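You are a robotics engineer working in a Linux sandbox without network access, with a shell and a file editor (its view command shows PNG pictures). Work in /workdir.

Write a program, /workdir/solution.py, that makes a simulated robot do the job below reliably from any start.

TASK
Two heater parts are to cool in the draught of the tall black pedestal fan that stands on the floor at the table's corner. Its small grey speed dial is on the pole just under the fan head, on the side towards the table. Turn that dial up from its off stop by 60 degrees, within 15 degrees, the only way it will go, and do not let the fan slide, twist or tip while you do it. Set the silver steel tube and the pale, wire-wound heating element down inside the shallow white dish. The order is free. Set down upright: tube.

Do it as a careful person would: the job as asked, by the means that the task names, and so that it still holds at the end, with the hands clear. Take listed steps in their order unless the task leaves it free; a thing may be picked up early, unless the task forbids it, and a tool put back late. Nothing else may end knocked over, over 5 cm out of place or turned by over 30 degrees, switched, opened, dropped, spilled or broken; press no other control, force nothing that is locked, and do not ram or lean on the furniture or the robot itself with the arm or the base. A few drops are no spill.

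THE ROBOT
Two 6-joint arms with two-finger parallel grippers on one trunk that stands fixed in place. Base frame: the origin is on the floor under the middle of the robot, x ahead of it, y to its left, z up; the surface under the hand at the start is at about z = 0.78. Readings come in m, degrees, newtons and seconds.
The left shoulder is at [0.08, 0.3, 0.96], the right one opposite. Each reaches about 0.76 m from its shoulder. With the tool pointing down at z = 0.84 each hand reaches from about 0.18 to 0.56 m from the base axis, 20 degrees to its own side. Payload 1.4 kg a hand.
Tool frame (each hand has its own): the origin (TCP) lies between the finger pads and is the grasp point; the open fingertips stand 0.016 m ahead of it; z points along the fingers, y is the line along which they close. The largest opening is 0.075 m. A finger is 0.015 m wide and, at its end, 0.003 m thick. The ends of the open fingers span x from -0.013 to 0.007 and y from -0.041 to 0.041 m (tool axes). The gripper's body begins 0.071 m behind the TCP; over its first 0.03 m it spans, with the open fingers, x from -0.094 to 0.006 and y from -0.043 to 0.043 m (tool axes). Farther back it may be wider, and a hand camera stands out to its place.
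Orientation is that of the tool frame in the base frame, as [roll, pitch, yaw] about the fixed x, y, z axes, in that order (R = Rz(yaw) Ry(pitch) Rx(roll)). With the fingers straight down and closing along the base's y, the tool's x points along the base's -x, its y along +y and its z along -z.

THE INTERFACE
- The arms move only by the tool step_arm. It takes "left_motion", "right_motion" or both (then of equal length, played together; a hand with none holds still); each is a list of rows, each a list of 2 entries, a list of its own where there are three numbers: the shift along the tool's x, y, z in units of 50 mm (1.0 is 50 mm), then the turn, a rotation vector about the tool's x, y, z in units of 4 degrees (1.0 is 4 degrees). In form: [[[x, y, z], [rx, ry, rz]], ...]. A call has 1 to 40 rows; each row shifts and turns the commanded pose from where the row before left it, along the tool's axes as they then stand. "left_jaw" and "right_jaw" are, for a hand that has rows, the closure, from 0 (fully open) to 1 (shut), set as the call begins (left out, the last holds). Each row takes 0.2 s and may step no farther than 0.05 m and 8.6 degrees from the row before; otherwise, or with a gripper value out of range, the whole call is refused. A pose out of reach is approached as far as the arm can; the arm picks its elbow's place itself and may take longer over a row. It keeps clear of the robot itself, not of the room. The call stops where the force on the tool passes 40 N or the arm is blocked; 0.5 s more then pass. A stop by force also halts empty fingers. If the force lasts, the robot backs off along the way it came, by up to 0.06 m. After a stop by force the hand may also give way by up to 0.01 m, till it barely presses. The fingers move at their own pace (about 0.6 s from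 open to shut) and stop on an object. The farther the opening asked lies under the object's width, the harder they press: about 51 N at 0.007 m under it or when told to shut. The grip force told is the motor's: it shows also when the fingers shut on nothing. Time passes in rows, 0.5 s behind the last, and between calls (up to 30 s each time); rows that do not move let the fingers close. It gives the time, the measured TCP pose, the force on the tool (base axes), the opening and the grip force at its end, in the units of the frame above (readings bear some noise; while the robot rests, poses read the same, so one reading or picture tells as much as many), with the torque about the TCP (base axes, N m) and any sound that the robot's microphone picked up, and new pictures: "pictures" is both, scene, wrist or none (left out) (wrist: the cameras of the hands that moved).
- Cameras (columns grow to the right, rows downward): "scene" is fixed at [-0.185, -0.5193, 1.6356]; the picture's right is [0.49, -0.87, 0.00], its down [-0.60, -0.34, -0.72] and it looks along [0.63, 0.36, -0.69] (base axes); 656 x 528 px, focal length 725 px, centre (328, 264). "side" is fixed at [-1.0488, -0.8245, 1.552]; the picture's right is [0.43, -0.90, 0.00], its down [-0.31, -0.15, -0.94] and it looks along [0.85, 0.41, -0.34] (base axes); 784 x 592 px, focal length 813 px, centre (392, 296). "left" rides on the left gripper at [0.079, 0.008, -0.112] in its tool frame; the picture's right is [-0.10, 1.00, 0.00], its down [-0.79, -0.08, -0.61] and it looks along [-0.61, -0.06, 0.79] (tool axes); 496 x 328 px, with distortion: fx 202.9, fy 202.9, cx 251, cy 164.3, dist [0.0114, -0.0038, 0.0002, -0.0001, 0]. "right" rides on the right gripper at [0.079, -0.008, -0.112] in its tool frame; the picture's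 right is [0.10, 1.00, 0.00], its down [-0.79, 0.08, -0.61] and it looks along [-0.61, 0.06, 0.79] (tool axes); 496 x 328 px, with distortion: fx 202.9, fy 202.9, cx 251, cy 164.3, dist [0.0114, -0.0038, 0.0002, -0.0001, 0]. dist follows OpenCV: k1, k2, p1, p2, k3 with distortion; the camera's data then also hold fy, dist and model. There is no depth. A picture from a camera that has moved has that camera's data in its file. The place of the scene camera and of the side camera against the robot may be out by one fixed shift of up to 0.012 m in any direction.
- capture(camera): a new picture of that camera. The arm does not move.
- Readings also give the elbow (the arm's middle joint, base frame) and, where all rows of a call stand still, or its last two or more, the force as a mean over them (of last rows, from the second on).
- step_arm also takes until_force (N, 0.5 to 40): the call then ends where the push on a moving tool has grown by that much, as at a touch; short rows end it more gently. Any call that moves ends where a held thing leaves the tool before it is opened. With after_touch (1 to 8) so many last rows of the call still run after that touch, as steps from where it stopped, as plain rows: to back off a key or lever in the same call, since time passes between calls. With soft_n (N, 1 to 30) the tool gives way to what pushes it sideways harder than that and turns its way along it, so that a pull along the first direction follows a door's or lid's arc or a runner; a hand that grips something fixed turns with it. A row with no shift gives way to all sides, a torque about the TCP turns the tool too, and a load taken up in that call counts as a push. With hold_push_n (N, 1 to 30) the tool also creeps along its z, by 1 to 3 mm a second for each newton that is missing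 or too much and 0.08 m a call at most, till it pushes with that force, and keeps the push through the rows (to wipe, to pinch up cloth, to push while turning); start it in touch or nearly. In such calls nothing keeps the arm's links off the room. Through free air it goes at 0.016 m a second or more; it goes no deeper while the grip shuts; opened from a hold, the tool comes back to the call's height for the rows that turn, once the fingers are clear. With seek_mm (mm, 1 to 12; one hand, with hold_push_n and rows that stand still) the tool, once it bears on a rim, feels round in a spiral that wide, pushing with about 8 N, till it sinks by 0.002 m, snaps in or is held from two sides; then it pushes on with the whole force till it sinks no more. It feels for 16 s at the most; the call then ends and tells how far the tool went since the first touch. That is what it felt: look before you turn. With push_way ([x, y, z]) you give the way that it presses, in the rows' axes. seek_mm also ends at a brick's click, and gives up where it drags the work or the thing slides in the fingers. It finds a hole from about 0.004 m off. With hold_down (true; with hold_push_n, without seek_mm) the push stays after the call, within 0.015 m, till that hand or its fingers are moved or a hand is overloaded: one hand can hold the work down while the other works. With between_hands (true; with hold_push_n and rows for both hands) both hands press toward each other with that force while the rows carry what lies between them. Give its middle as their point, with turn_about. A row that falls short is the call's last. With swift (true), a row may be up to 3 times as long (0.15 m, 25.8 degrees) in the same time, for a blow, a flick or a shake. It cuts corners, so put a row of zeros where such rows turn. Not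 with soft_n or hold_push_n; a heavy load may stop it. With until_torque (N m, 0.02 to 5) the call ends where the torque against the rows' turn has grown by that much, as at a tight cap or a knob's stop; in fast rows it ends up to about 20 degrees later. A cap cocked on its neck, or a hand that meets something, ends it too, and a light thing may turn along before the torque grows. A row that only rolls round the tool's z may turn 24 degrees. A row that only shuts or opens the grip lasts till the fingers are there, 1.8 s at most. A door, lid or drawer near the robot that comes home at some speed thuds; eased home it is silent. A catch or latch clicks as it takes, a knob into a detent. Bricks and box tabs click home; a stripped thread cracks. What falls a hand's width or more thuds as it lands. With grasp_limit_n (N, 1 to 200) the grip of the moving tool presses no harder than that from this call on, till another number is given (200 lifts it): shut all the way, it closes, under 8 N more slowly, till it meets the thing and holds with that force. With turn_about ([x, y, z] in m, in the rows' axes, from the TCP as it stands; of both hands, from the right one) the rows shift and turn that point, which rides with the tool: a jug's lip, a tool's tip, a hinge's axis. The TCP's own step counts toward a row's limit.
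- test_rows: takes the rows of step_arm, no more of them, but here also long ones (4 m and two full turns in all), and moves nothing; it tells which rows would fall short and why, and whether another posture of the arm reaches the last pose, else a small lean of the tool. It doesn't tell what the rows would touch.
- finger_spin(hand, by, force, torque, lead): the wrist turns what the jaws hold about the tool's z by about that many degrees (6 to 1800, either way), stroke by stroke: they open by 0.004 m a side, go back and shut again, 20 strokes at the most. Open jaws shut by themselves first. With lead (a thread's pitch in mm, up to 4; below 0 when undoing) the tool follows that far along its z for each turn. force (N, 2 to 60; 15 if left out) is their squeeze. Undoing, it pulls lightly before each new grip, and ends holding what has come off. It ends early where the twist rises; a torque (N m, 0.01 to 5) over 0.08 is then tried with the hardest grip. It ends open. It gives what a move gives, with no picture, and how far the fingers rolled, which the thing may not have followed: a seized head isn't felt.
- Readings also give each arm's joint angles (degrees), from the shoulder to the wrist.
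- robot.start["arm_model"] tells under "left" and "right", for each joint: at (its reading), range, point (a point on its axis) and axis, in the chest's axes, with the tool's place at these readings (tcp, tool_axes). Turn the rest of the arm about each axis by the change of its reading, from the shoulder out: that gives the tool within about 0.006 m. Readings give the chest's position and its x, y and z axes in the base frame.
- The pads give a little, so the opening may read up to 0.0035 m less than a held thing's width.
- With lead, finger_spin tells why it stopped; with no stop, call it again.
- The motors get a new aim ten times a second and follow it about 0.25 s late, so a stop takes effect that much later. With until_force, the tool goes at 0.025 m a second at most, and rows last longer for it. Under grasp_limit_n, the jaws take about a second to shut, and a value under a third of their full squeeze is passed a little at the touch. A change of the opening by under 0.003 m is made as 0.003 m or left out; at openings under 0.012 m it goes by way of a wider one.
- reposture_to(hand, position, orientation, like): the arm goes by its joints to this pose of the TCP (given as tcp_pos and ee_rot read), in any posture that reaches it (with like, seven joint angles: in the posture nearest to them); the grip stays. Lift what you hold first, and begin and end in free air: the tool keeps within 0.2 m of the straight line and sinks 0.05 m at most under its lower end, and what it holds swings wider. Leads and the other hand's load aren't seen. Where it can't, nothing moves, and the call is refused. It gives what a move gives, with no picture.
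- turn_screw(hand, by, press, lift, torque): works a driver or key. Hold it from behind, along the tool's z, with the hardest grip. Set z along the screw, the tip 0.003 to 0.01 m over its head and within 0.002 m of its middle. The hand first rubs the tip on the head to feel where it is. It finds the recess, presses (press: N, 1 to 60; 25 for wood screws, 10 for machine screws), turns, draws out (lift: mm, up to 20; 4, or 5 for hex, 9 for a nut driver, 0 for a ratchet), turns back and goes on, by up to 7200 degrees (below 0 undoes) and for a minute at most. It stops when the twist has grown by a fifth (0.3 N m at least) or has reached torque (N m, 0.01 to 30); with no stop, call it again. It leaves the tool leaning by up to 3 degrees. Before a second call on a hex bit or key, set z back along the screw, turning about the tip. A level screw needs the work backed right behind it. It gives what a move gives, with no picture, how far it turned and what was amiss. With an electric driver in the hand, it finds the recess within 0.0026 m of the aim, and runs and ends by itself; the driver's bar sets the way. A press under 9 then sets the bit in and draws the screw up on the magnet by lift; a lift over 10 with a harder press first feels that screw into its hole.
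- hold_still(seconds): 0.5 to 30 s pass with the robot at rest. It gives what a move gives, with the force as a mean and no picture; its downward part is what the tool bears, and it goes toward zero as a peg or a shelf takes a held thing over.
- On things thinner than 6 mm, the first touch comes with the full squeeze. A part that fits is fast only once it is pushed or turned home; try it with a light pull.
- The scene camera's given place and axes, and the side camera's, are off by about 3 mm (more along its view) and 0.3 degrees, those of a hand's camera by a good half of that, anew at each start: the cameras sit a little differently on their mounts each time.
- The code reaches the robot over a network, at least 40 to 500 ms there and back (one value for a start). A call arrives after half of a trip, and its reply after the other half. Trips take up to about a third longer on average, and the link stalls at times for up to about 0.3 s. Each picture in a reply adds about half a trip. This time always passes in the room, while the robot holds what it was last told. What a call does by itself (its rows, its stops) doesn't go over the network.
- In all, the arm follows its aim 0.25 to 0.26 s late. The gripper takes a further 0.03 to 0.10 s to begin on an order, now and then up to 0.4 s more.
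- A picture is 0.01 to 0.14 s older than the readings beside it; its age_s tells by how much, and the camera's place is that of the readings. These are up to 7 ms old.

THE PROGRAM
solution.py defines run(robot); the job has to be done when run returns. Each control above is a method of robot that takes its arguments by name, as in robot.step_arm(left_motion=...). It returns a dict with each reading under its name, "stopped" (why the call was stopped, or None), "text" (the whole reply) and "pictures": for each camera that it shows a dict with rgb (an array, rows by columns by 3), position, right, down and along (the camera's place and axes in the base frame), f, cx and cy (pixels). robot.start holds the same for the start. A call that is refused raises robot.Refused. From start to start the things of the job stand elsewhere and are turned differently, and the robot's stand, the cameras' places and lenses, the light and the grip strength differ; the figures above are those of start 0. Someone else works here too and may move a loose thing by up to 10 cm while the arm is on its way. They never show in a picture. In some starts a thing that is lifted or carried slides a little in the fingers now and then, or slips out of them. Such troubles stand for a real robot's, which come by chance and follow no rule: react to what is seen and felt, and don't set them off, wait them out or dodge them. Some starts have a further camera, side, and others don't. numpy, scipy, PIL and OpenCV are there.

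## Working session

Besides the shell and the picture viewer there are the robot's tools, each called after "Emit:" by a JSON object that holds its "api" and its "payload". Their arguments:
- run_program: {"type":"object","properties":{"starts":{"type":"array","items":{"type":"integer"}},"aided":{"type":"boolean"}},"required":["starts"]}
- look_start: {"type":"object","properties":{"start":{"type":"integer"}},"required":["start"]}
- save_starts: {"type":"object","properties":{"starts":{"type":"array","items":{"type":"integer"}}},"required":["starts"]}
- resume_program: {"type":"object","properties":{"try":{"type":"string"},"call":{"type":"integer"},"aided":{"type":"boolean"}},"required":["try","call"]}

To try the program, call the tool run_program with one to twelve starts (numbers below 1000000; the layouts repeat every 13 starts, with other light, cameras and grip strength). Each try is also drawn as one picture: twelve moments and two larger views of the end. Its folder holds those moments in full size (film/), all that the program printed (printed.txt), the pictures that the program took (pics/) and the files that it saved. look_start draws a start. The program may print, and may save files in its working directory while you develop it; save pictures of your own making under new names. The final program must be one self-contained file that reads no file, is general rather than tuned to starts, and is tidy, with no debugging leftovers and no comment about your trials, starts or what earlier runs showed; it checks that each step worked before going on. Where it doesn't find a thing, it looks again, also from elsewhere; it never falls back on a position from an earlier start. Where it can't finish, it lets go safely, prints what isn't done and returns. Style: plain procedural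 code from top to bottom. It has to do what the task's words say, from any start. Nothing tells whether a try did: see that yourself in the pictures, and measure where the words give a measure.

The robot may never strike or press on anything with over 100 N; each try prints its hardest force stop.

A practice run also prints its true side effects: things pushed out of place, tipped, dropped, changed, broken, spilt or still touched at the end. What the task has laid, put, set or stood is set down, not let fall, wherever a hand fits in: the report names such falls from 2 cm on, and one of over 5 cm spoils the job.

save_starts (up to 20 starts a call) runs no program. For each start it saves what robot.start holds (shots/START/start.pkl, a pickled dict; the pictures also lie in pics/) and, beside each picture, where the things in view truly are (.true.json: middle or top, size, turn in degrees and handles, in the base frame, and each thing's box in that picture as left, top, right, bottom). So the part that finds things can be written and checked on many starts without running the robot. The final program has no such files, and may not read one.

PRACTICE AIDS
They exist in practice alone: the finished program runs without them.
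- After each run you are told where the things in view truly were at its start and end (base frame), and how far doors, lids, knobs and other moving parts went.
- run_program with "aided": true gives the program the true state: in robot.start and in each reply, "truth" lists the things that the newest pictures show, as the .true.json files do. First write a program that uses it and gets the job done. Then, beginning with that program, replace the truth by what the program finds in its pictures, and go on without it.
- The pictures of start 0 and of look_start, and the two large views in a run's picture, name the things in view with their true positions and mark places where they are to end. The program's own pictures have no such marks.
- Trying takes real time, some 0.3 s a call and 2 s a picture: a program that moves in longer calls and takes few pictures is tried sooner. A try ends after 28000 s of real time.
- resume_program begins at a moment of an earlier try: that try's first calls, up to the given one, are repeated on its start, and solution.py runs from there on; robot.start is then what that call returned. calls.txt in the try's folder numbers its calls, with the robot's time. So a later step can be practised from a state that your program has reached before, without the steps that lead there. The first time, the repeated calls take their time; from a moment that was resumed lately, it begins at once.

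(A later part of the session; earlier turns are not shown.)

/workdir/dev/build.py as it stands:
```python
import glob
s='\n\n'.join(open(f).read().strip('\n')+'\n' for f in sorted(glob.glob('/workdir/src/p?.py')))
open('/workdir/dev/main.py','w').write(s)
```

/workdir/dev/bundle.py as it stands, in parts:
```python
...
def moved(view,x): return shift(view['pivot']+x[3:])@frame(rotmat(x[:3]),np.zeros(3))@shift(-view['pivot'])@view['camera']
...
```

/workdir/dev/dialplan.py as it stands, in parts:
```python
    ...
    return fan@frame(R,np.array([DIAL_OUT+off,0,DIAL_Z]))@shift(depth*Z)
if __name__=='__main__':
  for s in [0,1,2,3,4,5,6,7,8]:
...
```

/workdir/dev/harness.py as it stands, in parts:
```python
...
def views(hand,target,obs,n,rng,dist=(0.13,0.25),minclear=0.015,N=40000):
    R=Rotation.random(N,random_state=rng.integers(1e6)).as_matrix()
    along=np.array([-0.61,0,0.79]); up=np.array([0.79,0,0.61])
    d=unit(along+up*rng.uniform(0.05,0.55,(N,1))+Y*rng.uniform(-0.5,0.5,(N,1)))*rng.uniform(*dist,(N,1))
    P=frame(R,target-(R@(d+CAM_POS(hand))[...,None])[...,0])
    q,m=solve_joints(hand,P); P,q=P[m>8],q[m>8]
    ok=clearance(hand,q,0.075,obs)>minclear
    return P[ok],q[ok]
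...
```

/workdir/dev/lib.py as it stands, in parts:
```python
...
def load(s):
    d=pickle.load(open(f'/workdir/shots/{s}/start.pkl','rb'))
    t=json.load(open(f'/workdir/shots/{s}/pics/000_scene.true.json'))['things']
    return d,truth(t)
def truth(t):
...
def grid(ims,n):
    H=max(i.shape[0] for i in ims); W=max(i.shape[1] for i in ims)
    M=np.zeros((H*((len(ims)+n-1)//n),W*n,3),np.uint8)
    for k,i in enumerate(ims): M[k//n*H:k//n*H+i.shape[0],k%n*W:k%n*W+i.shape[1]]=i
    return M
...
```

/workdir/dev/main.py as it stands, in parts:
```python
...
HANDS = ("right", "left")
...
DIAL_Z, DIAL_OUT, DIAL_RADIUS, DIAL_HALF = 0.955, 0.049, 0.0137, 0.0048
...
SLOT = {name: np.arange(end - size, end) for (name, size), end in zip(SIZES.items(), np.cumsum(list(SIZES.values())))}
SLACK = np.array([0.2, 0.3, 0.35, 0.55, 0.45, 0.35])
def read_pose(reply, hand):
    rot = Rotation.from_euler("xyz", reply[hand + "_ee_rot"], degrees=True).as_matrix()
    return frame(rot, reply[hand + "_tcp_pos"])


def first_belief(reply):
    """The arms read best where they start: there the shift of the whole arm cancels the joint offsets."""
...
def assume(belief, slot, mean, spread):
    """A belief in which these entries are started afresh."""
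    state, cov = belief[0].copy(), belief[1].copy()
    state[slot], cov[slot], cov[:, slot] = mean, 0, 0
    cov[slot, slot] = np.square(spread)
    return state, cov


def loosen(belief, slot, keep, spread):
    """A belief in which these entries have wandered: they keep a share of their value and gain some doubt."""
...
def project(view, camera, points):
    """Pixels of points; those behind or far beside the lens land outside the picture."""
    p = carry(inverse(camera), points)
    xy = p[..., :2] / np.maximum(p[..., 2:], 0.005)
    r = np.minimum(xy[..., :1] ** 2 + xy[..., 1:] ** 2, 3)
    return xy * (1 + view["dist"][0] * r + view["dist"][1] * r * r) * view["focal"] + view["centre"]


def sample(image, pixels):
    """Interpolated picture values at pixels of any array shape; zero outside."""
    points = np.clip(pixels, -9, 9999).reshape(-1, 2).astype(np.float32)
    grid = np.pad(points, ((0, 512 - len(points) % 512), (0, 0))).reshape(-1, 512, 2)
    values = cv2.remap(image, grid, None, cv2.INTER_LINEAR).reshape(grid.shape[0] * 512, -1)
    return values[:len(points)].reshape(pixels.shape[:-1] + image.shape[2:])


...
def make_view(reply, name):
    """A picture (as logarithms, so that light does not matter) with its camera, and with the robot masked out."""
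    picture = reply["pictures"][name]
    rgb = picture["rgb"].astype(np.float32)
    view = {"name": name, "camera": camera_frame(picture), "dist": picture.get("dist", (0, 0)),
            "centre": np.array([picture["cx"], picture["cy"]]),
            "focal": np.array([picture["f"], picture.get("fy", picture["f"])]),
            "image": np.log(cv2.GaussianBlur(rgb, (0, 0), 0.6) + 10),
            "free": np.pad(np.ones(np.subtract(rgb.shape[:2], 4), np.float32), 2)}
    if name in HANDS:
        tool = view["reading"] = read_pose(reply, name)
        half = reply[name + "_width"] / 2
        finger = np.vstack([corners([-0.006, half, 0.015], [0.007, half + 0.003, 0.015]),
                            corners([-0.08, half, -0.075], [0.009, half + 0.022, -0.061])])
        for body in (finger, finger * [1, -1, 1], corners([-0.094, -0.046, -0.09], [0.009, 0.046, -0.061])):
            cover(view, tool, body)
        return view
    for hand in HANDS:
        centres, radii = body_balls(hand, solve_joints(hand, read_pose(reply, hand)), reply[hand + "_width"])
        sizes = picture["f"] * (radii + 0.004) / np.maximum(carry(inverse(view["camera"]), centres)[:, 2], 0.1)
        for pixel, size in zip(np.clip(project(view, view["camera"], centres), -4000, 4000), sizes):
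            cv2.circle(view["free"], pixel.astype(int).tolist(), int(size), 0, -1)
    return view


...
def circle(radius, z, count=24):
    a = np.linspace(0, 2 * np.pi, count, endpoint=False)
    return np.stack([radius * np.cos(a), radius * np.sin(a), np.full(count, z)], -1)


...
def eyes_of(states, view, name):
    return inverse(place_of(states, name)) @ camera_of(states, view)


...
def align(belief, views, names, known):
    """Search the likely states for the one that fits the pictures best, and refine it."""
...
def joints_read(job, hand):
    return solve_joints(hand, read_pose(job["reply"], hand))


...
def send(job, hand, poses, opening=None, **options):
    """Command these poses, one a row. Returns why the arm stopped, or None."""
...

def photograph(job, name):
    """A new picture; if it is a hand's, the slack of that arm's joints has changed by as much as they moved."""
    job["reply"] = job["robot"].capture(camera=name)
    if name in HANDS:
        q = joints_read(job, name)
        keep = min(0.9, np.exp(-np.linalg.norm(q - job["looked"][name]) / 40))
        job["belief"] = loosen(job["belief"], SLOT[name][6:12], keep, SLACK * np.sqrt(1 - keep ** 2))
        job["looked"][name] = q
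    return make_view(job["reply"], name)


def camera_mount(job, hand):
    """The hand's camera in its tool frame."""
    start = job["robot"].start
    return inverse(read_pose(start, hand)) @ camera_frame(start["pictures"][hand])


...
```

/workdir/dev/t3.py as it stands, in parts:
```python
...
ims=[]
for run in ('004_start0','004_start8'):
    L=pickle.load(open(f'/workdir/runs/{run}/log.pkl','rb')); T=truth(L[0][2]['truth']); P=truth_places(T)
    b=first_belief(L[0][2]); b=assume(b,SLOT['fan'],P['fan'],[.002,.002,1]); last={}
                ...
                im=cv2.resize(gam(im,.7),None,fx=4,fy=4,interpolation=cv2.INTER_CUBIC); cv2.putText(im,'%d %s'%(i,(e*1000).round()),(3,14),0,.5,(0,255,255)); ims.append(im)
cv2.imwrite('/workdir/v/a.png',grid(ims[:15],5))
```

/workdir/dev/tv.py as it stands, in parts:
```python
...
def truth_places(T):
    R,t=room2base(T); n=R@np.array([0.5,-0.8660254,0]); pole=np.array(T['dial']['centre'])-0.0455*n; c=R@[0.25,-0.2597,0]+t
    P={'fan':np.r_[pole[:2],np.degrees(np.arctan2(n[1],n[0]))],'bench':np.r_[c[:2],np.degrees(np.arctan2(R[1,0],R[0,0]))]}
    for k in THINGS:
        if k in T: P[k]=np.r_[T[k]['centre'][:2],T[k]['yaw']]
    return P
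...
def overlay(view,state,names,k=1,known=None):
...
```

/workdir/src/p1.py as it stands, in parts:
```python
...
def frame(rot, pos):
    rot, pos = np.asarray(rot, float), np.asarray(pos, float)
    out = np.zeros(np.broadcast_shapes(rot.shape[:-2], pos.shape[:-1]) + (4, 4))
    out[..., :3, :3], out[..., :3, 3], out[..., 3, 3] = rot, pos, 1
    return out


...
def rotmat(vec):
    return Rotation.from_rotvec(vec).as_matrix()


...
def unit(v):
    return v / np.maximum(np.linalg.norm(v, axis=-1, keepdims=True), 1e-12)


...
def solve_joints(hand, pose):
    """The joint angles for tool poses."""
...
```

Emit:
{"api": "run_program", "payload": {"starts": [0,5,1], "aided": true}}

```text
start 0: the program crashed; ended at 10 s after 3 calls; force stops 0; side effects: none; picture: runs/006_start0/film.png
truly, at the start (base frame, m): second line fan speed dial middle [0.623, 0.11, 0.955], turned to 0.0 degrees (shut 0.0, open 180.0); returned heating element middle [0.329, -0.287, 0.795], turned 2.0 degrees; counting dish top [0.539, -0.433, 0.784], turned 97.0 degrees; sample heater tube middle [0.292, -0.361, 0.827], turned 96.0 degrees; counting dish middle [0.539, -0.433, 0.797], turned 97.0 degrees
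truly, at the end (base frame, m): second line fan speed dial middle [0.623, 0.11, 0.955], turned to 0.0 degrees (shut 0.0, open 180.0); returned heating element middle [0.329, -0.287, 0.795], turned 2.0 degrees; counting dish top [0.539, -0.433, 0.784], turned 97.0 degrees; sample heater tube middle [0.292, -0.361, 0.827], turned 96.0 degrees; second line fan head middle [0.691, -0.007, 1.17], turned to 0.1 degrees (shut -12.0, open 16.0); second line fan rotor middle [0.7, -0.023, 1.17], turned to -0.0 degrees (shut 0.0, open 360.0)
truly, parts that move: second line fan speed dial turns from 0 (shut) to 180 (open) degrees: 0 at the start, 0 to 0 on the way, 0 at the end; second line fan head turns from -12 (shut) to 16 (open) degrees: 0.1 at the start, 0.1 to 0.1 on the way, 0.1 at the end; second line fan rotor turns from 0 (shut) to 360 (open) degrees: -0 at the start, -0 to -0 on the way, -0 at the end
0.008499308441215832 right 1 -10.0 {'fan': array([  0.6  ,   0.149, -60.   ]), 'bench': array([ 0.25, -0.26,  0.  ]), 'dish': array([ 0.539, -0.433, 97.   ]), 'tube': array([ 0.292, -0.361, 96.   ]), 'element': array([ 0.329, -0.287,  2.   ])}
True
view t 9.8 None F [-4.1, -4.2, 3.0] T [-0.02, 0.0, 0.0] w 0.0439 0.0 tcp [ 21.3 -62.2 -57. ]  []
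Traceback (most recent call last):
  File "solution.py", line 8, in run
    print(go_to_dial_view(job,hand,side,0.035,rng)); st(job,hand,'view'); watch_fan(job,hand)
                                                                          ~~~~~~~~~^^^^^^^^^^
  File "/workdir/dev/main.py", line 817, in watch_fan
    view = photograph(job, hand)
  File "/workdir/dev/main.py", line 769, in photograph
    q = joints_read(job, name)
  File "/workdir/dev/main.py", line 671, in joints_read
    return solve_joints(hand, read_pose(job["reply"], hand))
                              ~~~~~~~~~^^^^^^^^^^^^^^^^^^^^
  File "/workdir/dev/main.py", line 290, in read_pose
    rot = Rotation.from_euler("xyz", reply[hand + "_ee_rot"], degrees=True).as_matrix()
                                     ~~~~~^^^^^^^^^^^^^^^^^^
KeyError: 'right_ee_rot'

start 5: the program crashed; ended at 8 s after 3 calls; force stops 0; side effects: none; picture: runs/006_start5/film.png
truly, at the start (base frame, m): second line fan speed dial middle [0.773, 0.31, 0.955], turned to 0.0 degrees (shut 0.0, open 180.0); returned heating element middle [0.595, -0.252, 0.795], turned 42.0 degrees; counting dish top [0.755, -0.187, 0.784], turned -105.0 degrees; sample heater tube middle [0.451, -0.307, 0.827], turned -74.0 degrees; counting dish middle [0.755, -0.187, 0.797], turned -105.0 degrees
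truly, at the end (base frame, m): second line fan speed dial middle [0.773, 0.31, 0.955], turned to 0.0 degrees (shut 0.0, open 180.0); returned heating element middle [0.595, -0.252, 0.795], turned 42.0 degrees; counting dish top [0.755, -0.187, 0.784], turned -105.0 degrees; sample heater tube middle [0.451, -0.307, 0.827], turned -74.0 degrees; second line fan head middle [0.841, 0.193, 1.17], turned to 0.1 degrees (shut -12.0, open 16.0); second line fan rotor middle [0.85, 0.177, 1.17], turned to -0.0 degrees (shut 0.0, open 360.0); counting dish middle [0.755, -0.187, 0.797], turned -105.0 degrees
truly, parts that move: second line fan speed dial turns from 0 (shut) to 180 (open) degrees: 0 at the start, 0 to 0 on the way, 0 at the end; second line fan head turns from -12 (shut) to 16 (open) degrees: 0.1 at the start, 0.1 to 0.1 on the way, 0.1 at the end; second line fan rotor turns from 0 (shut) to 360 (open) degrees: -0 at the start, -0 to -0 on the way, -0 at the end
0.009146397381756832 left 1 -10.0 {'fan': array([  0.75 ,   0.349, -60.   ]), 'bench': array([ 0.4 , -0.06,  0.  ]), 'dish': array([   0.755,   -0.187, -105.   ]), 'tube': array([  0.451,  -0.307, -74.   ]), 'element': array([ 0.595, -0.252, 42.   ])}
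True
view t 7.3 None F [-1.2, 0.4, -0.1] T [0.0, 0.04, -0.04] w 0.044 0.1 tcp [ 23.2 -71.9  -2.1]  []
Traceback (most recent call last):
  File "solution.py", line 8, in run
    print(go_to_dial_view(job,hand,side,0.035,rng)); st(job,hand,'view'); watch_fan(job,hand)
                                                                          ~~~~~~~~~^^^^^^^^^^
  File "/workdir/dev/main.py", line 817, in watch_fan
    view = photograph(job, hand)
  File "/workdir/dev/main.py", line 769, in photograph
    q = joints_read(job, name)
  File "/workdir/dev/main.py", line 671, in joints_read
    return solve_joints(hand, read_pose(job["reply"], hand))
                              ~~~~~~~~~^^^^^^^^^^^^^^^^^^^^
  File "/workdir/dev/main.py", line 290, in read_pose
    rot = Rotation.from_euler("xyz", reply[hand + "_ee_rot"], degrees=True).as_matrix()
                                     ~~~~~^^^^^^^^^^^^^^^^^^
KeyError: 'left_ee_rot'

start 1: the program crashed; ended at 10 s after 3 calls; force stops 0; side effects: none; picture: runs/006_start1/film.png
truly, at the start (base frame, m): second line fan speed dial middle [0.573, 0.01, 0.955], turned to 0.0 degrees (shut 0.0, open 180.0); returned heating element middle [0.319, -0.424, 0.795], turned 7.0 degrees; counting dish top [0.752, -0.483, 0.784], turned 166.0 degrees; sample heater tube middle [0.421, -0.545, 0.827], turned -158.0 degrees; counting dish middle [0.752, -0.483, 0.797], turned 166.0 degrees
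truly, at the end (base frame, m): second line fan speed dial middle [0.573, 0.01, 0.955], turned to 0.0 degrees (shut 0.0, open 180.0); returned heating element middle [0.319, -0.424, 0.795], turned 7.0 degrees; counting dish top [0.752, -0.483, 0.784], turned 166.0 degrees; sample heater tube middle [0.421, -0.545, 0.827], turned -158.0 degrees; second line fan head middle [0.641, -0.107, 1.17], turned to 0.1 degrees (shut -12.0, open 16.0); second line fan rotor middle [0.65, -0.123, 1.17], turned to -0.0 degrees (shut 0.0, open 360.0)
truly, parts that move: second line fan speed dial turns from 0 (shut) to 180 (open) degrees: 0 at the start, 0 to 0 on the way, 0 at the end; second line fan head turns from -12 (shut) to 16 (open) degrees: 0.1 at the start, 0.1 to 0.1 on the way, 0.1 at the end; second line fan rotor turns from 0 (shut) to 360 (open) degrees: -0 at the start, -0 to -0 on the way, -0 at the end
0.006371760233413196 right 1 -2.5 {'fan': array([  0.55 ,   0.049, -60.   ]), 'bench': array([ 0.2 , -0.36,  0.  ]), 'dish': array([  0.752,  -0.483, 166.   ]), 'tube': array([   0.421,   -0.545, -158.   ]), 'element': array([ 0.319, -0.424,  7.   ])}
True
view t 9.8 None F [-2.2, -0.1, 0.8] T [-0.05, 0.0, -0.05] w 0.0441 0.1 tcp [ 13.8 -84.4 -56.4]  []
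Traceback (most recent call last):
  File "solution.py", line 8, in run
    print(go_to_dial_view(job,hand,side,0.035,rng)); st(job,hand,'view'); watch_fan(job,hand)
                                                                          ~~~~~~~~~^^^^^^^^^^
  File "/workdir/dev/main.py", line 817, in watch_fan
    view = photograph(job, hand)
  File "/workdir/dev/main.py", line 769, in photograph
    q = joints_read(job, name)
  File "/workdir/dev/main.py", line 671, in joints_read
    return solve_joints(hand, read_pose(job["reply"], hand))
                              ~~~~~~~~~^^^^^^^^^^^^^^^^^^^^
  File "/workdir/dev/main.py", line 290, in read_pose
    rot = Rotation.from_euler("xyz", reply[hand + "_ee_rot"], degrees=True).as_matrix()
                                     ~~~~~^^^^^^^^^^^^^^^^^^
KeyError: 'right_ee_rot'
```

```bash
cd /workdir; python - <<'E'
p=open('src/p3.py').read()
a=p.index('def photograph'); b=p.index('def camera_mount')
p=p[:a]+'''def photograph(job, hand, pictures="wrist"):
    """New pictures, with the arm at rest. The slack of its joints has changed by as much as they have moved."""
    send(job, hand, job["command"][hand][None], pictures=pictures)
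    q = joints_read(job, hand)
    keep = min(0.9, np.exp(-np.linalg.norm(q - job["looked"][hand]) / 40))
    job["belief"] = loosen(job["belief"], SLOT[hand][6:12], keep, SLACK * np.sqrt(1 - keep ** 2))
    job["looked"][hand] = q
    return [make_view(job["reply"], name) for name in job["reply"]["pictures"]]


'''+p[b:]
open('src/p3.py','w').write(p)
p=open('src/p4.py').read()
p=p.replace('''    view = photograph(job, hand)
    belief, _, tally = align(job["belief"], [view], ["fan"], job["known"])''','''    views = photograph(job, hand)
    belief, _, tally = align(job["belief"], views, ["fan"], job["known"])''').replace("    return view\n","    return views[0]\n")
open('src/p4.py','w').write(p)
E
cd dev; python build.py
```

```text
(no output)
```

Emit:
{"api": "run_program", "payload": {"starts": [0], "aided": true}}

```text
start 0: the program ran to its end; ended at 102 s after 53 calls; force stops 0; side effects: none; picture: runs/007_start0/film.png
truly, at the start (base frame, m): second line fan speed dial middle [0.623, 0.11, 0.955], turned to 0.0 degrees (shut 0.0, open 180.0); returned heating element middle [0.329, -0.287, 0.795], turned 2.0 degrees; counting dish top [0.539, -0.433, 0.784], turned 97.0 degrees; sample heater tube middle [0.292, -0.361, 0.827], turned 96.0 degrees; counting dish middle [0.539, -0.433, 0.797], turned 97.0 degrees
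truly, at the end (base frame, m): second line fan speed dial middle [0.623, 0.11, 0.955], turned to 60.0 degrees (shut 0.0, open 180.0); returned heating element middle [0.329, -0.287, 0.795], turned 2.0 degrees; counting dish top [0.539, -0.433, 0.784], turned 97.0 degrees; sample heater tube middle [0.292, -0.361, 0.827], turned 96.0 degrees; second line fan head middle [0.691, -0.008, 1.168], turned to 0.7 degrees (shut -12.0, open 16.0); second line fan rotor middle [0.7, -0.024, 1.167], turned to 154949.5 degrees (shut 0.0, open 360.0)
truly, parts that move: second line fan speed dial turns from 0 (shut) to 180 (open) degrees: 0 at the start, 0 to 60 on the way, 60 at the end; second line fan head turns from -12 (shut) to 16 (open) degrees: 0.1 at the start, 0.1 to 0.7 on the way, 0.7 at the end; second line fan rotor turns from 0 (shut) to 360 (open) degrees: -0 at the start, -0 to 154950 on the way, 154950 at the end
, 0.02, -0.01] w 0.0439 0.1 tcp [ 3.7 -3.2  0.2] off 0.8 mm 0.3 deg []
shut t 46.7 None F [-0.2, 0.6, 1.1] T [-0.05, 0.08, -0.07] w 0.0276 7.9 tcp [ 3.6 -3.2  0.3] off 0.9 mm 0.5 deg []
(-0.0, [0.623, 0.11, 0.955])
swung t 50.4 None F [-4.1, -2.3, -1.2] T [0.03, -0.09, -0.04] w 0.0276 8.2 tcp [ 3.9 -3.   2.3] off 1.8 mm 0.5 deg []
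(18.4, [0.623, 0.11, 0.955])
fan [34. 65.] [  0.599   0.152 -60.582] [-0.3  0.4  0.6  1.5 -3.9  1.4  0.   0.2 -0.2  0.2 -0.  -0. ]
open t 53.9 None F [-0.1, -0.4, -3.0] T [0.03, -0.09, 0.01] w 0.0437 0.1 tcp [ 4.7 -2.8  0.4] off 0.7 mm 0.3 deg []
(18.5, [0.623, 0.11, 0.955])
back t 56.8 None F [-5.0, -4.5, 2.4] T [-0.02, 0.02, 0.01] w 0.0437 0.0 tcp [ 3.1 -2.4 -4.6] off 4.2 mm 0.8 deg []
settled t 58.2 None F [-0.5, 0.3, 0.4] T [-0.02, 0.08, -0.04] w 0.0437 0.0 tcp [ 3.7 -2.8 -0.5] off 0.3 mm 0.1 deg []
shut t 61.6 None F [-0.5, 0.1, -0.6] T [-0.04, 0.06, -0.06] w 0.0276 10.1 tcp [ 3.5 -2.8 -0.1] off 0.6 mm 0.3 deg []
(18.5, [0.623, 0.11, 0.955])
swung t 65.3 None F [-5.7, -4.7, -0.8] T [0.13, -0.03, 0.1] w 0.0276 10.0 tcp [ 3.6 -2.6  1.4] off 1.0 mm 0.7 deg []
(37.8, [0.623, 0.11, 0.955])
fan [36. 67.] [  0.599   0.152 -60.613] [-0.3  0.4  0.6  1.5 -3.8  1.4  0.1  0.2 -0.2  0.1  0.  -0. ]
open t 68.7 None F [-0.1, 0.1, -2.0] T [-0.02, -0.06, 0.03] w 0.0437 0.0 tcp [ 4.1 -2.8  1.6] off 1.1 mm 0.4 deg []
(37.9, [0.623, 0.11, 0.955])
back t 71.6 None F [-4.3, -3.0, 2.1] T [-0.01, 0.07, -0.05] w 0.0437 0.1 tcp [ 4.7 -3.1 -1.7] off 1.4 mm 0.7 deg []
settled t 77.3 None F [-2.7, -2.7, 0.7] T [0.0, 0.04, 0.07] w 0.0437 0.0 tcp [ 4.4 -4.1 -3.6] off 3.3 mm 0.6 deg []
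shut t 80.7 None F [2.5, 2.8, 0.4] T [0.06, -0.05, -0.03] w 0.0257 10.4 tcp [ 6.8 -4.1 -0.3] off 3.0 mm 0.7 deg []
(37.4, [0.623, 0.11, 0.955])
swung t 84.3 None F [-6.6, -5.0, -0.2] T [0.01, -0.06, 0.14] w 0.025 7.0 tcp [ 4.8 -3.5  1.1] off 1.1 mm 0.6 deg []
(57.0, [0.623, 0.11, 0.955])
fan [27. 60.] [  0.599   0.152 -60.558] [-0.3  0.4  0.6  1.5 -3.9  1.5  0.   0.2 -0.2  0.1  0.   0. ]
open t 87.8 None F [-0.5, -1.3, -1.7] T [0.03, -0.08, -0.06] w 0.0439 0.1 tcp [ 4.5 -3.   1.7] off 1.3 mm 0.3 deg []
(59.9, [0.623, 0.11, 0.955])
back t 90.6 None F [-6.3, -5.3, 3.4] T [-0.05, 0.1, 0.0] w 0.0439 0.1 tcp [ 1.5 -2.1 -4.7] off 5.0 mm 0.9 deg []
(59.9, [0.623, 0.11, 0.955])
True
view t 100.7 None F [0.5, 0.2, -1.9] T [0.0, 0.03, -0.01] w 0.0439 0.0 tcp [ 17.7 -49.2  31.5]  []
fan [117. 152.] [  0.599   0.152 -60.461] [-0.3  0.4  0.7  1.5 -4.   1.4 -0.   0.1  0.2  0.  -0.1 -0. ]
```

```bash
cd /workdir/runs/007_start0; head -c 2600 printed.txt; python - <<'E'
import pickle
L=pickle.load(open('log.pkl','rb'))
for i,(n,k,r) in enumerate(L):
    t=r['text']
    x=[l for l in t.split('\n') if not any(l.startswith(p) for p in('t:','left_','right_','chest','right joints'))]
    if x: print(i,n,r.get('t'),x)
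E
```

```text
0.008499308441215832 right 1 -10.0 {'fan': array([  0.6  ,   0.149, -60.   ]), 'bench': array([ 0.25, -0.26,  0.  ]), 'dish': array([ 0.539, -0.433, 97.   ]), 'tube': array([ 0.292, -0.361, 96.   ]), 'element': array([ 0.329, -0.287,  2.   ])}
True
view t 9.8 None F [-3.6, -3.8, 0.7] T [0.04, 0.0, 0.01] w 0.0439 0.0 tcp [ 20.9 -61.9 -56.6]  []
fan [71. 88.] [  0.601   0.155 -61.016] [-0.1  0.2  0.2  2.1 -2.7  1.3 -0.   0.2  0.2  0.2  0.   0. ]
True
view t 13.9 None F [-0.7, -0.8, -3.1] T [0.09, -0.01, 0.01] w 0.0439 0.1 tcp [ -9.4 -53.3  15.4]  []
fan [124. 159.] [  0.601   0.155 -61.043] [-0.   0.3  0.3  2.1 -2.7  1.4  0.   0.2  0.2  0.1 -0.  -0. ]
0.008382299345423828 right 1 -10.0
True
stand t 21.6 None F [-2.8, -3.3, 3.3] T [-0.16, 0.09, 0.07] w 0.0439 0.1 tcp [  5.2 -82.  -17.7] off 3.5 mm 0.4 deg []
fan [58. 87.] [  0.601   0.153 -60.662] [-0.1  0.2  0.2  2.1 -3.4  1.4  0.1 -0.  -0.1  0.  -0.2 -0. ]
in t 25.5 None F [0.3, 0.5, -0.7] T [0.04, -0.1, 0.01] w 0.0439 0.1 tcp [  1.9 -42.1  -5.8] off 2.7 mm 0.4 deg []
settled t 29.6 None F [1.6, 1.0, -0.3] T [0.0, 0.06, -0.04] w 0.0439 0.1 tcp [  4.  -43.2  -7.9] off 1.0 mm 0.2 deg []
fan [56. 86.] [  0.6     0.153 -60.277] [-0.3  0.2  0.2  2.2 -4.1  1.5 -0.1  0.  -0.  -0.  -0.   0. ]
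seen t 30.6 None F [1.1, 1.1, -0.7] T [-0.01, 0.0, -0.02] w 0.0439 0.1 tcp [  7.  -42.7  -8.7] off 3.3 mm 0.3 deg []
in t 33.5 None F [-4.4, -3.6, 2.2] T [0.04, -0.05, -0.02] w 0.0439 0.1 tcp [ 3.  -3.3  0.2] off 1.3 mm 0.6 deg []
settled t 37.7 None F [-0.5, -0.4, 1.2] T [-0.03, 0.03, -0.02] w 0.0439 0.0 tcp [ 4.3 -2.2 -0.3] off 0.8 mm 0.1 deg []
fan [36. 70.] [  0.599   0.152 -60.504] [-0.3  0.2  0.5  1.8 -4.   1.5  0.   0.1 -0.2  0.2 -0.2  0.1]
seen t 38.7 None F [-0.6, -0.5, 0.3] T [-0.06, 0.03, -0.03] w 0.0439 0.0 tcp [ 2.2 -1.1 -0.7] off 2.6 mm 0.4 deg []
settled t 43.3 None F [0.2, 1.3, 2.7] T [-0.03, 0.02, -0.01] w 0.0439 0.1 tcp [ 3.7 -3.2  0.2] off 0.8 mm 0.3 deg []
shut t 46.7 None F [-0.2, 0.6, 1.1] T [-0.05, 0.08, -0.07] w 0.0276 7.9 tcp [ 3.6 -3.2  0.3] off 0.9 mm 0.5 deg []
(-0.0, [0.623, 0.11, 0.955])
swung t 50.4 None F [-4.1, -2.3, -1.2] T [0.03, -0.09, -0.04] w 0.0276 8.2 tcp [ 3.9 -3.   2.3] off 1.8 mm 0.5 deg []
(18.4, [0.623, 0.11, 0.955])
fan [34. 65.] [  0.599   0.152 -60.582] [-0.3  0.4  0.6  1.5 -3.9  1.4  0.   0.2 -0.2  0.2 -0.  -0. ]
open t 53.9 None F [-0.1, -0.4, -3.0] T [0.03, -0.09, 0.01] w 0.0437 0.1 tcp [ 4.7 -2.8  0.4] off 0.7 mm 0.3 deg []
(18.5, [0.623, 0.11, 0.955])
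back t 56.8 None F [-5.0, -4.5, 2.4] T [-0.02, 0.02, 0.01] w 0.0437 0.0 tcp [ 3.1 -2.4 -4.6] off 4.2 mm 0.8 deg []
settled 22 capture None ['taken']
24 capture None ['taken']
27 capture None ['taken']
31 capture None ['taken']
33 capture None ['taken']
36 capture None ['taken']
43 capture None ['taken']
45 capture None ['taken']
47 step_arm 87.8 ['heard: click']
48 capture None ['taken']
51 capture None ['taken']
```

View /workdir/runs/007_start0/film.png

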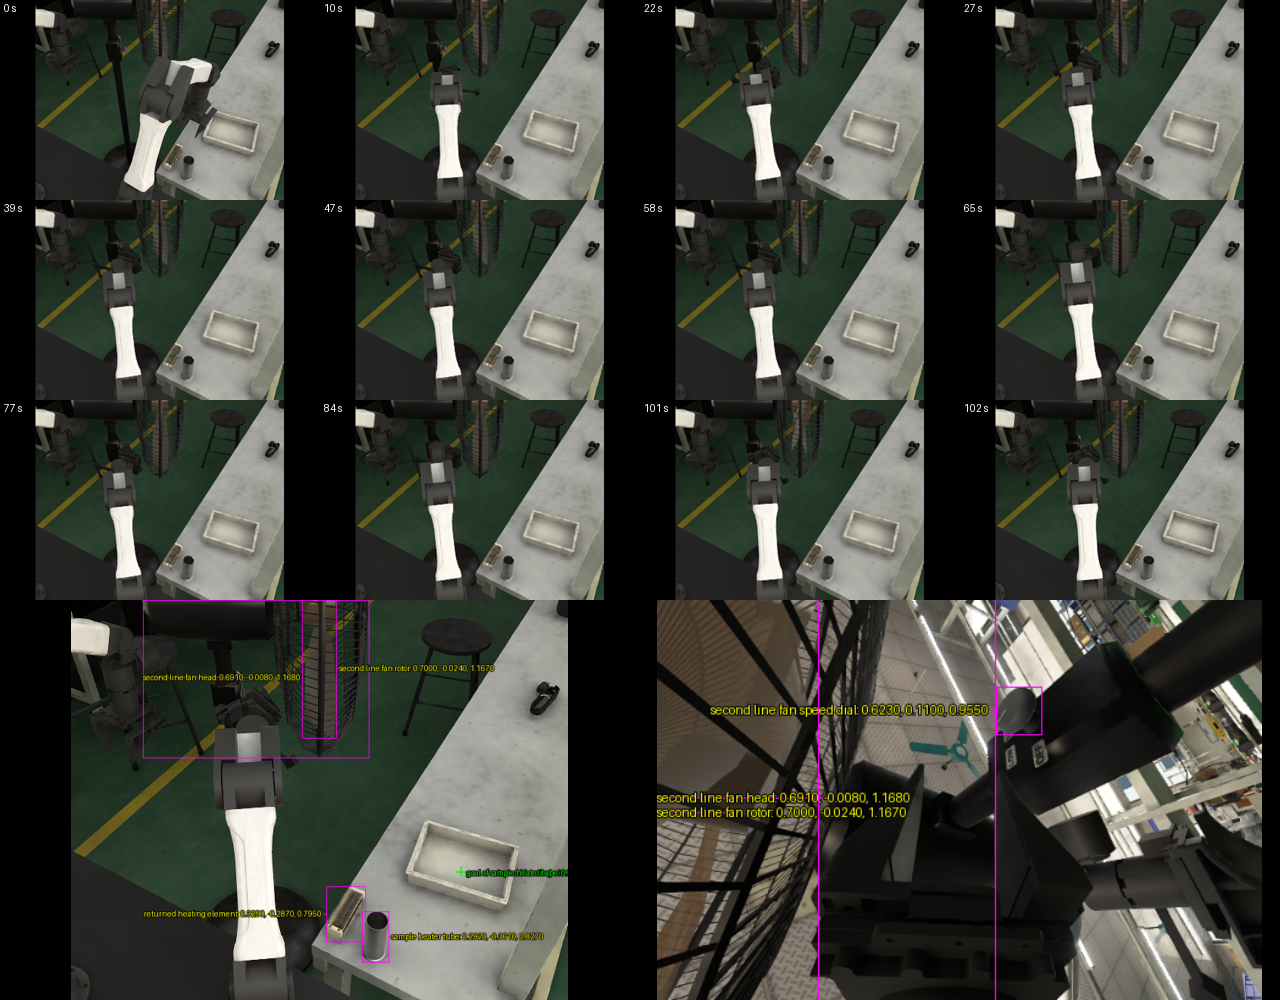

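```bash
cd /workdir/dev; cat > lag.py <<'E'
from tv import *
L=pickle.load(open(f'/workdir/runs/{sys.argv[1]}/log.pkl','rb')); h=sys.argv[2]
cmd=read_pose(L[0][2],h); q0=solve_joints(h,cmd); c0=q0
np.set_printoptions(precision=2,suppress=True,linewidth=220,formatter={'float':'{:6.2f}'.format})
for i,(n,k,r) in enumerate(L):
    if n!='step_arm' or h+'_motion' not in k: continue
    for a,b in k[h+'_motion']: cmd=cmd@frame(rotmat(np.radians(4*np.array(b))),0.05*np.array(a))
    q=solve_joints(h,read_pose(r,h)); c=solve_joints(h,cmd)
    print('%2d %5.1f'%(i,r['t']),'dcmd',c-c0,'dq',q-q0,'lag',c-q,[x['now'] for x in r.get('truth',[]) if 'head' in x['name']]); q0,c0=q,c
E
python lag.py 007_start0 right | sed -n 5,42p; python -c "
import pickle
L=pickle.load(open('/workdir/runs/007_start0/log.pkl','rb')); print({k:v for k,v in L[47][2].items() if not k.startswith(('left','right','chest','text','truth'))})"
```

```text
 5  14.9 dcmd [  0.00   0.00   0.00   0.00   0.00   0.00] dq [  0.01  -0.00  -0.02   0.03   0.01  -0.00] lag [  0.08  -0.95  -0.48   0.34  -0.61  -0.23] [0.1]
 6  21.6 dcmd [  4.94  10.11   5.33 -16.22  47.68 125.81] dq [  5.19   8.51   5.48 -15.54  46.88 125.23] lag [ -0.18   0.64  -0.64  -0.35   0.18   0.35] [0.1]
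 7  22.6 dcmd [  0.00   0.00   0.00   0.00   0.00   0.00] dq [ -0.06  -0.05   0.03   0.03  -0.06   0.02] lag [ -0.11   0.68  -0.66  -0.37   0.24   0.33] [0.1]
 8  25.5 dcmd [ -1.07   3.94 -11.93   9.21  -1.28   0.39] dq [ -0.93   3.93 -12.15   8.35  -0.78   0.34] lag [ -0.25   0.69  -0.45   0.49  -0.26   0.39] [0.1]
 9  26.9 dcmd [ -0.14  -0.33   0.71   0.16   0.51   0.05] dq [ -0.21   0.07  -0.07   0.23   0.08   0.01] lag [ -0.18   0.30   0.33   0.42   0.17   0.43] [0.1]
10  28.2 dcmd [  0.17  -0.83   0.49  -0.24   0.26   0.04] dq [  0.05  -0.16   0.26   0.45   0.39   0.35] lag [ -0.06  -0.37   0.55  -0.27   0.04   0.12] [0.1]
11  29.6 dcmd [  0.05   0.35   0.02  -1.05  -0.84  -0.87] dq [  0.06   0.06   0.24  -0.88  -0.23  -0.60] lag [ -0.07  -0.08   0.33  -0.44  -0.57  -0.15] [0.1]
12  30.6 dcmd [  0.00   0.00   0.00   0.00   0.00   0.00] dq [  0.00   0.00   0.00   0.00   0.00   0.00] lag [ -0.07  -0.08   0.33  -0.44  -0.57  -0.15] [0.1]
13  33.5 dcmd [ -0.73   5.88 -15.18  10.28  -0.78   0.92] dq [ -0.62   5.18 -14.39   9.18  -1.22   0.63] lag [ -0.18   0.62  -0.46   0.66  -0.14   0.14] [0.1]
14  34.9 dcmd [  0.04  -0.36  -0.08   0.39   1.10  -0.77] dq [ -0.06  -0.10   0.05   0.54   0.66  -0.36] lag [ -0.09   0.37  -0.59   0.51   0.30  -0.28] [0.1]
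15  36.3 dcmd [  0.17   0.37  -0.14  -0.49  -0.70   0.26] dq [  0.25   0.11  -0.32  -0.01  -0.14   0.00] lag [ -0.16   0.63  -0.41   0.03  -0.26  -0.02] [0.1]
16  37.7 dcmd [ -0.30  -0.38   0.61  -0.47  -0.26   0.24] dq [ -0.22   0.02  -0.07   0.07  -0.12   0.03] lag [ -0.24   0.24   0.27  -0.51  -0.40   0.19] [0.1]
17  38.7 dcmd [  0.00   0.00   0.00   0.00   0.00   0.00] dq [  0.00  -0.02   0.00   0.01   0.00   0.00] lag [ -0.24   0.25   0.26  -0.52  -0.40   0.19] [0.1]
18  40.5 dcmd [ -0.03  -1.93   0.97  -0.63   1.05   0.02] dq [ -0.07  -0.35   0.67  -0.65   0.54  -0.09] lag [ -0.20  -1.32   0.56  -0.50   0.11   0.30] [0.1]
19  41.9 dcmd [  0.10   0.72   0.02   0.18  -0.50   0.26] dq [  0.11  -0.07   0.09  -0.01  -0.03   0.32] lag [ -0.21  -0.54   0.49  -0.31  -0.36   0.25] [0.1]
20  43.3 dcmd [ -0.12   1.23  -0.23   0.22  -0.40  -0.62] dq [ -0.13   0.03   0.10  -0.06  -0.49  -0.27] lag [ -0.20   0.66   0.16  -0.03  -0.27  -0.11] [0.1]
21  46.7 dcmd [  0.00   0.00   0.00   0.00   0.00   0.00] dq [ -0.03   0.04  -0.02  -0.12  -0.15  -0.13] lag [ -0.18   0.62   0.18   0.09  -0.12   0.02] [0.1]
23  50.4 dcmd [  0.21 -13.48  -0.28  34.01   0.60   5.08] dq [  0.12 -11.80   0.42  32.86   0.63   4.54] lag [ -0.09  -1.06  -0.52   1.24  -0.14   0.56] [0.1]
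25  51.9 dcmd [  0.00   0.00   0.00   0.00   0.00   0.00] dq [ -0.01  -0.03   0.02   0.00  -0.01  -0.00] lag [ -0.08  -1.04  -0.55   1.24  -0.14   0.56] [0.2]
26  53.9 dcmd [  0.00   0.00   0.00   0.00   0.00   0.00] dq [ -0.03  -0.09  -0.04   0.61  -0.01   0.07] lag [ -0.06  -0.95  -0.50   0.63  -0.13   0.49] [0.2]
28  56.8 dcmd [ -0.03  13.89  -0.47 -33.94  -0.43  -4.87] dq [  0.07  11.99  -0.54 -32.38  -0.21  -4.10] lag [ -0.16   0.94  -0.43  -0.93  -0.36  -0.27] [0.2]
29  58.2 dcmd [ -0.18  -0.80   0.23  -0.86  -0.10  -0.20] dq [ -0.04   0.00  -0.07  -0.90  -0.02  -0.14] lag [ -0.31   0.14  -0.13  -0.89  -0.44  -0.33] [0.2]
30  61.6 dcmd [  0.00   0.00   0.00   0.00   0.00   0.00] dq [ -0.01   0.05  -0.04  -0.24  -0.08  -0.43] lag [ -0.30   0.09  -0.09  -0.64  -0.37   0.09] [0.2]
32  65.3 dcmd [ -0.04 -13.43   0.58  34.28  -0.01   5.44] dq [ -0.11 -12.00   0.90  32.69  -0.44   4.78] lag [ -0.23  -1.34  -0.41   0.95   0.06   0.75] [0.3]
34  66.7 dcmd [  0.00   0.00   0.00   0.00   0.00   0.00] dq [ -0.09  -0.16   0.14   0.13  -0.10   0.15] lag [ -0.14  -1.18  -0.55   0.82   0.16   0.60] [0.3]
35  68.7 dcmd [  0.00   0.00   0.00   0.00   0.00   0.00] dq [  0.03  -0.00  -0.16   0.29   0.14  -0.01] lag [ -0.17  -1.18  -0.39   0.52   0.02   0.61] [0.3]
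37  71.6 dcmd [  0.18  13.99  -0.72 -33.50   0.39  -5.11] dq [  0.10  11.63  -0.42 -31.98   0.60  -4.25] lag [ -0.09   1.18  -0.69  -1.00  -0.20  -0.24] [0.3]
38  73.0 dcmd [ -0.06   0.36  -0.30  -0.83  -0.46  -0.29] dq [ -0.06   0.65  -0.43  -0.99  -0.49  -0.35] lag [ -0.09   0.89  -0.55  -0.84  -0.17  -0.19] [0.4]
39  74.5 dcmd [  0.08  -2.20   0.44   0.55   0.48   0.15] dq [  0.19  -0.30  -0.05  -0.22   0.53  -0.03] lag [ -0.21  -1.01  -0.06  -0.06  -0.22  -0.02] [0.4]
40  75.9 dcmd [ -0.28   0.12   0.57   0.70  -0.72   0.22] dq [ -0.23   0.02  -0.01   0.12  -0.75   0.02] lag [ -0.25  -0.91   0.51   0.52  -0.18   0.17] [0.4]
41  77.3 dcmd [  0.17  -0.01   0.19   0.27   1.03   0.16] dq [  0.12  -0.20   0.77   0.53   0.60   0.21] lag [ -0.19  -0.72  -0.07   0.26   0.24   0.12] [0.4]
42  80.7 dcmd [  0.00   0.00   0.00   0.00   0.00   0.00] dq [ -0.11  -0.12  -0.06  -0.35   0.35   0.13] lag [ -0.08  -0.60  -0.01   0.61  -0.11  -0.01] [0.5]
44  84.3 dcmd [  0.16 -11.83  -0.65  33.38  -1.25   4.46] dq [  0.16 -11.67   0.29  32.88   0.01   4.41] lag [ -0.08  -0.76  -0.95   1.11  -1.36   0.05] [0.5]
46  85.8 dcmd [  0.00   0.00   0.00   0.00   0.00   0.00] dq [ -0.05  -0.03   0.01   0.02  -0.05  -0.01] lag [ -0.03  -0.73  -0.95   1.10  -1.31   0.06] [0.5]
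47  87.8 dcmd [  0.00   0.00   0.00   0.00   0.00   0.00] dq [ -0.03  -0.08  -0.23   0.62  -0.62  -0.00] lag [  0.00  -0.65  -0.72   0.48  -0.70   0.06] [0.5]
49  90.6 dcmd [  0.13  14.09  -0.60 -34.03   0.18  -5.30] dq [  0.18  12.31  -0.82 -32.55  -0.22  -4.83] lag [ -0.05   1.13  -0.50  -1.00  -0.29  -0.41] [0.6]
50  93.6 dcmd [  1.98 -11.06  27.15 -18.28   2.75  -0.35] dq [  1.85  -8.75  25.85 -18.77   2.67  -0.58] lag [  0.09  -1.18   0.79  -0.51  -0.22  -0.18] [0.6]
52 100.7 dcmd [ -5.30  -5.21  -7.42   5.51 -36.44 -117.30] dq [ -5.47  -5.90  -5.62   5.55 -36.53 -117.49] lag [  0.26  -0.49  -1.01  -0.55  -0.12   0.00] [0.7]
{'stopped': None, 't': 87.8, 'heard': 'click', 'pictures': {}}
```

```bash
cd /workdir/dev; cat > t5.py <<'E'
from tv import *
def views_of(run,first=0):
    L=pickle.load(open(f'/workdir/runs/{run}/log.pkl','rb')); T=truth(L[0][2]['truth']); P=truth_places(T)
    b=first_belief(L[0][2]); b=assume(b,SLOT['fan'],P['fan'],[.004,.004,1.5]); last={}
    for i,(n,k,r) in enumerate(L):
        for h in HANDS:
            if i<max(first,1) or h not in r['pictures']: continue
            v=make_view(r,h); q=solve_joints(h,v['reading'])
            keep=min(.9,np.exp(-np.linalg.norm(q-last.get(h,q+99))/40)); last[h]=q
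            b=loosen(b,SLOT[h][6:12],keep,SLACK*np.sqrt(1-keep**2))
            b,sc,tal=align(b,[v],['fan'],['fan'])
            yield i,v,b,truth(r.get('truth',[])).get('dial',{}).get('now')
if __name__=='__main__':
    ims=[]
    for run,f in(('007_start0',0),('004_start8',33)):
        for i,v,b,now in views_of(run,f):
            eye=eyes_of(b[0],v,'fan'); e=eye[:3,3]-[DIAL_OUT+DIAL_HALF,0,DIAL_Z]
            if unit(e)[0]<0.28: continue
            y,z=np.meshgrid(np.linspace(-.02,.02,240),np.linspace(.02,-.02,240)); p=np.stack([y*0+DIAL_OUT+DIAL_HALF,y,z+DIAL_Z],-1)
            im=np.exp(sample(v['image'],project(v,eye,p.reshape(-1,3)).reshape(240,240,2)))[:,:,::-1]-10
            im=np.clip(im*120/np.median(im[90:150,90:150]),0,255).astype(np.uint8).copy()
            for r in(30,60,82): cv2.circle(im,(120,120),r,(0,255,255),1)
            cv2.putText(im,'%s %s'%(now,(e*1000).round()),(3,14),0,.45,(0,255,0)); ims.append(im)
    cv2.imwrite('/workdir/v/a.png',grid(ims[:12],6))
E
python t5.py
```

```text
(no output)
```

View /workdir/v/a.png

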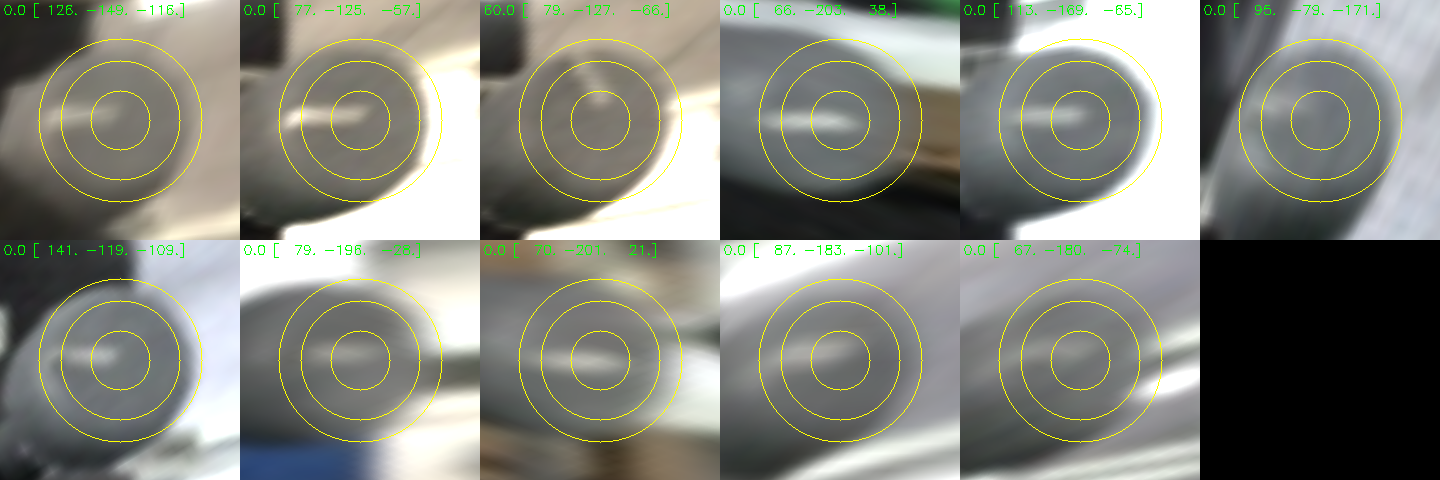

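```bash
cd /workdir/dev; cat > t6.py <<'E'
from t5 import *
ims=[overlay(v,b[0],['fan'],2)[:460,150:850] for i,v,b,now in views_of(sys.argv[1])]
cv2.imwrite('/workdir/v/a.png',grid([ims[int(i)] for i in sys.argv[2:]],2))
E
python t6.py 007_start0 2 3 4 5
```

```text
(no output)
```

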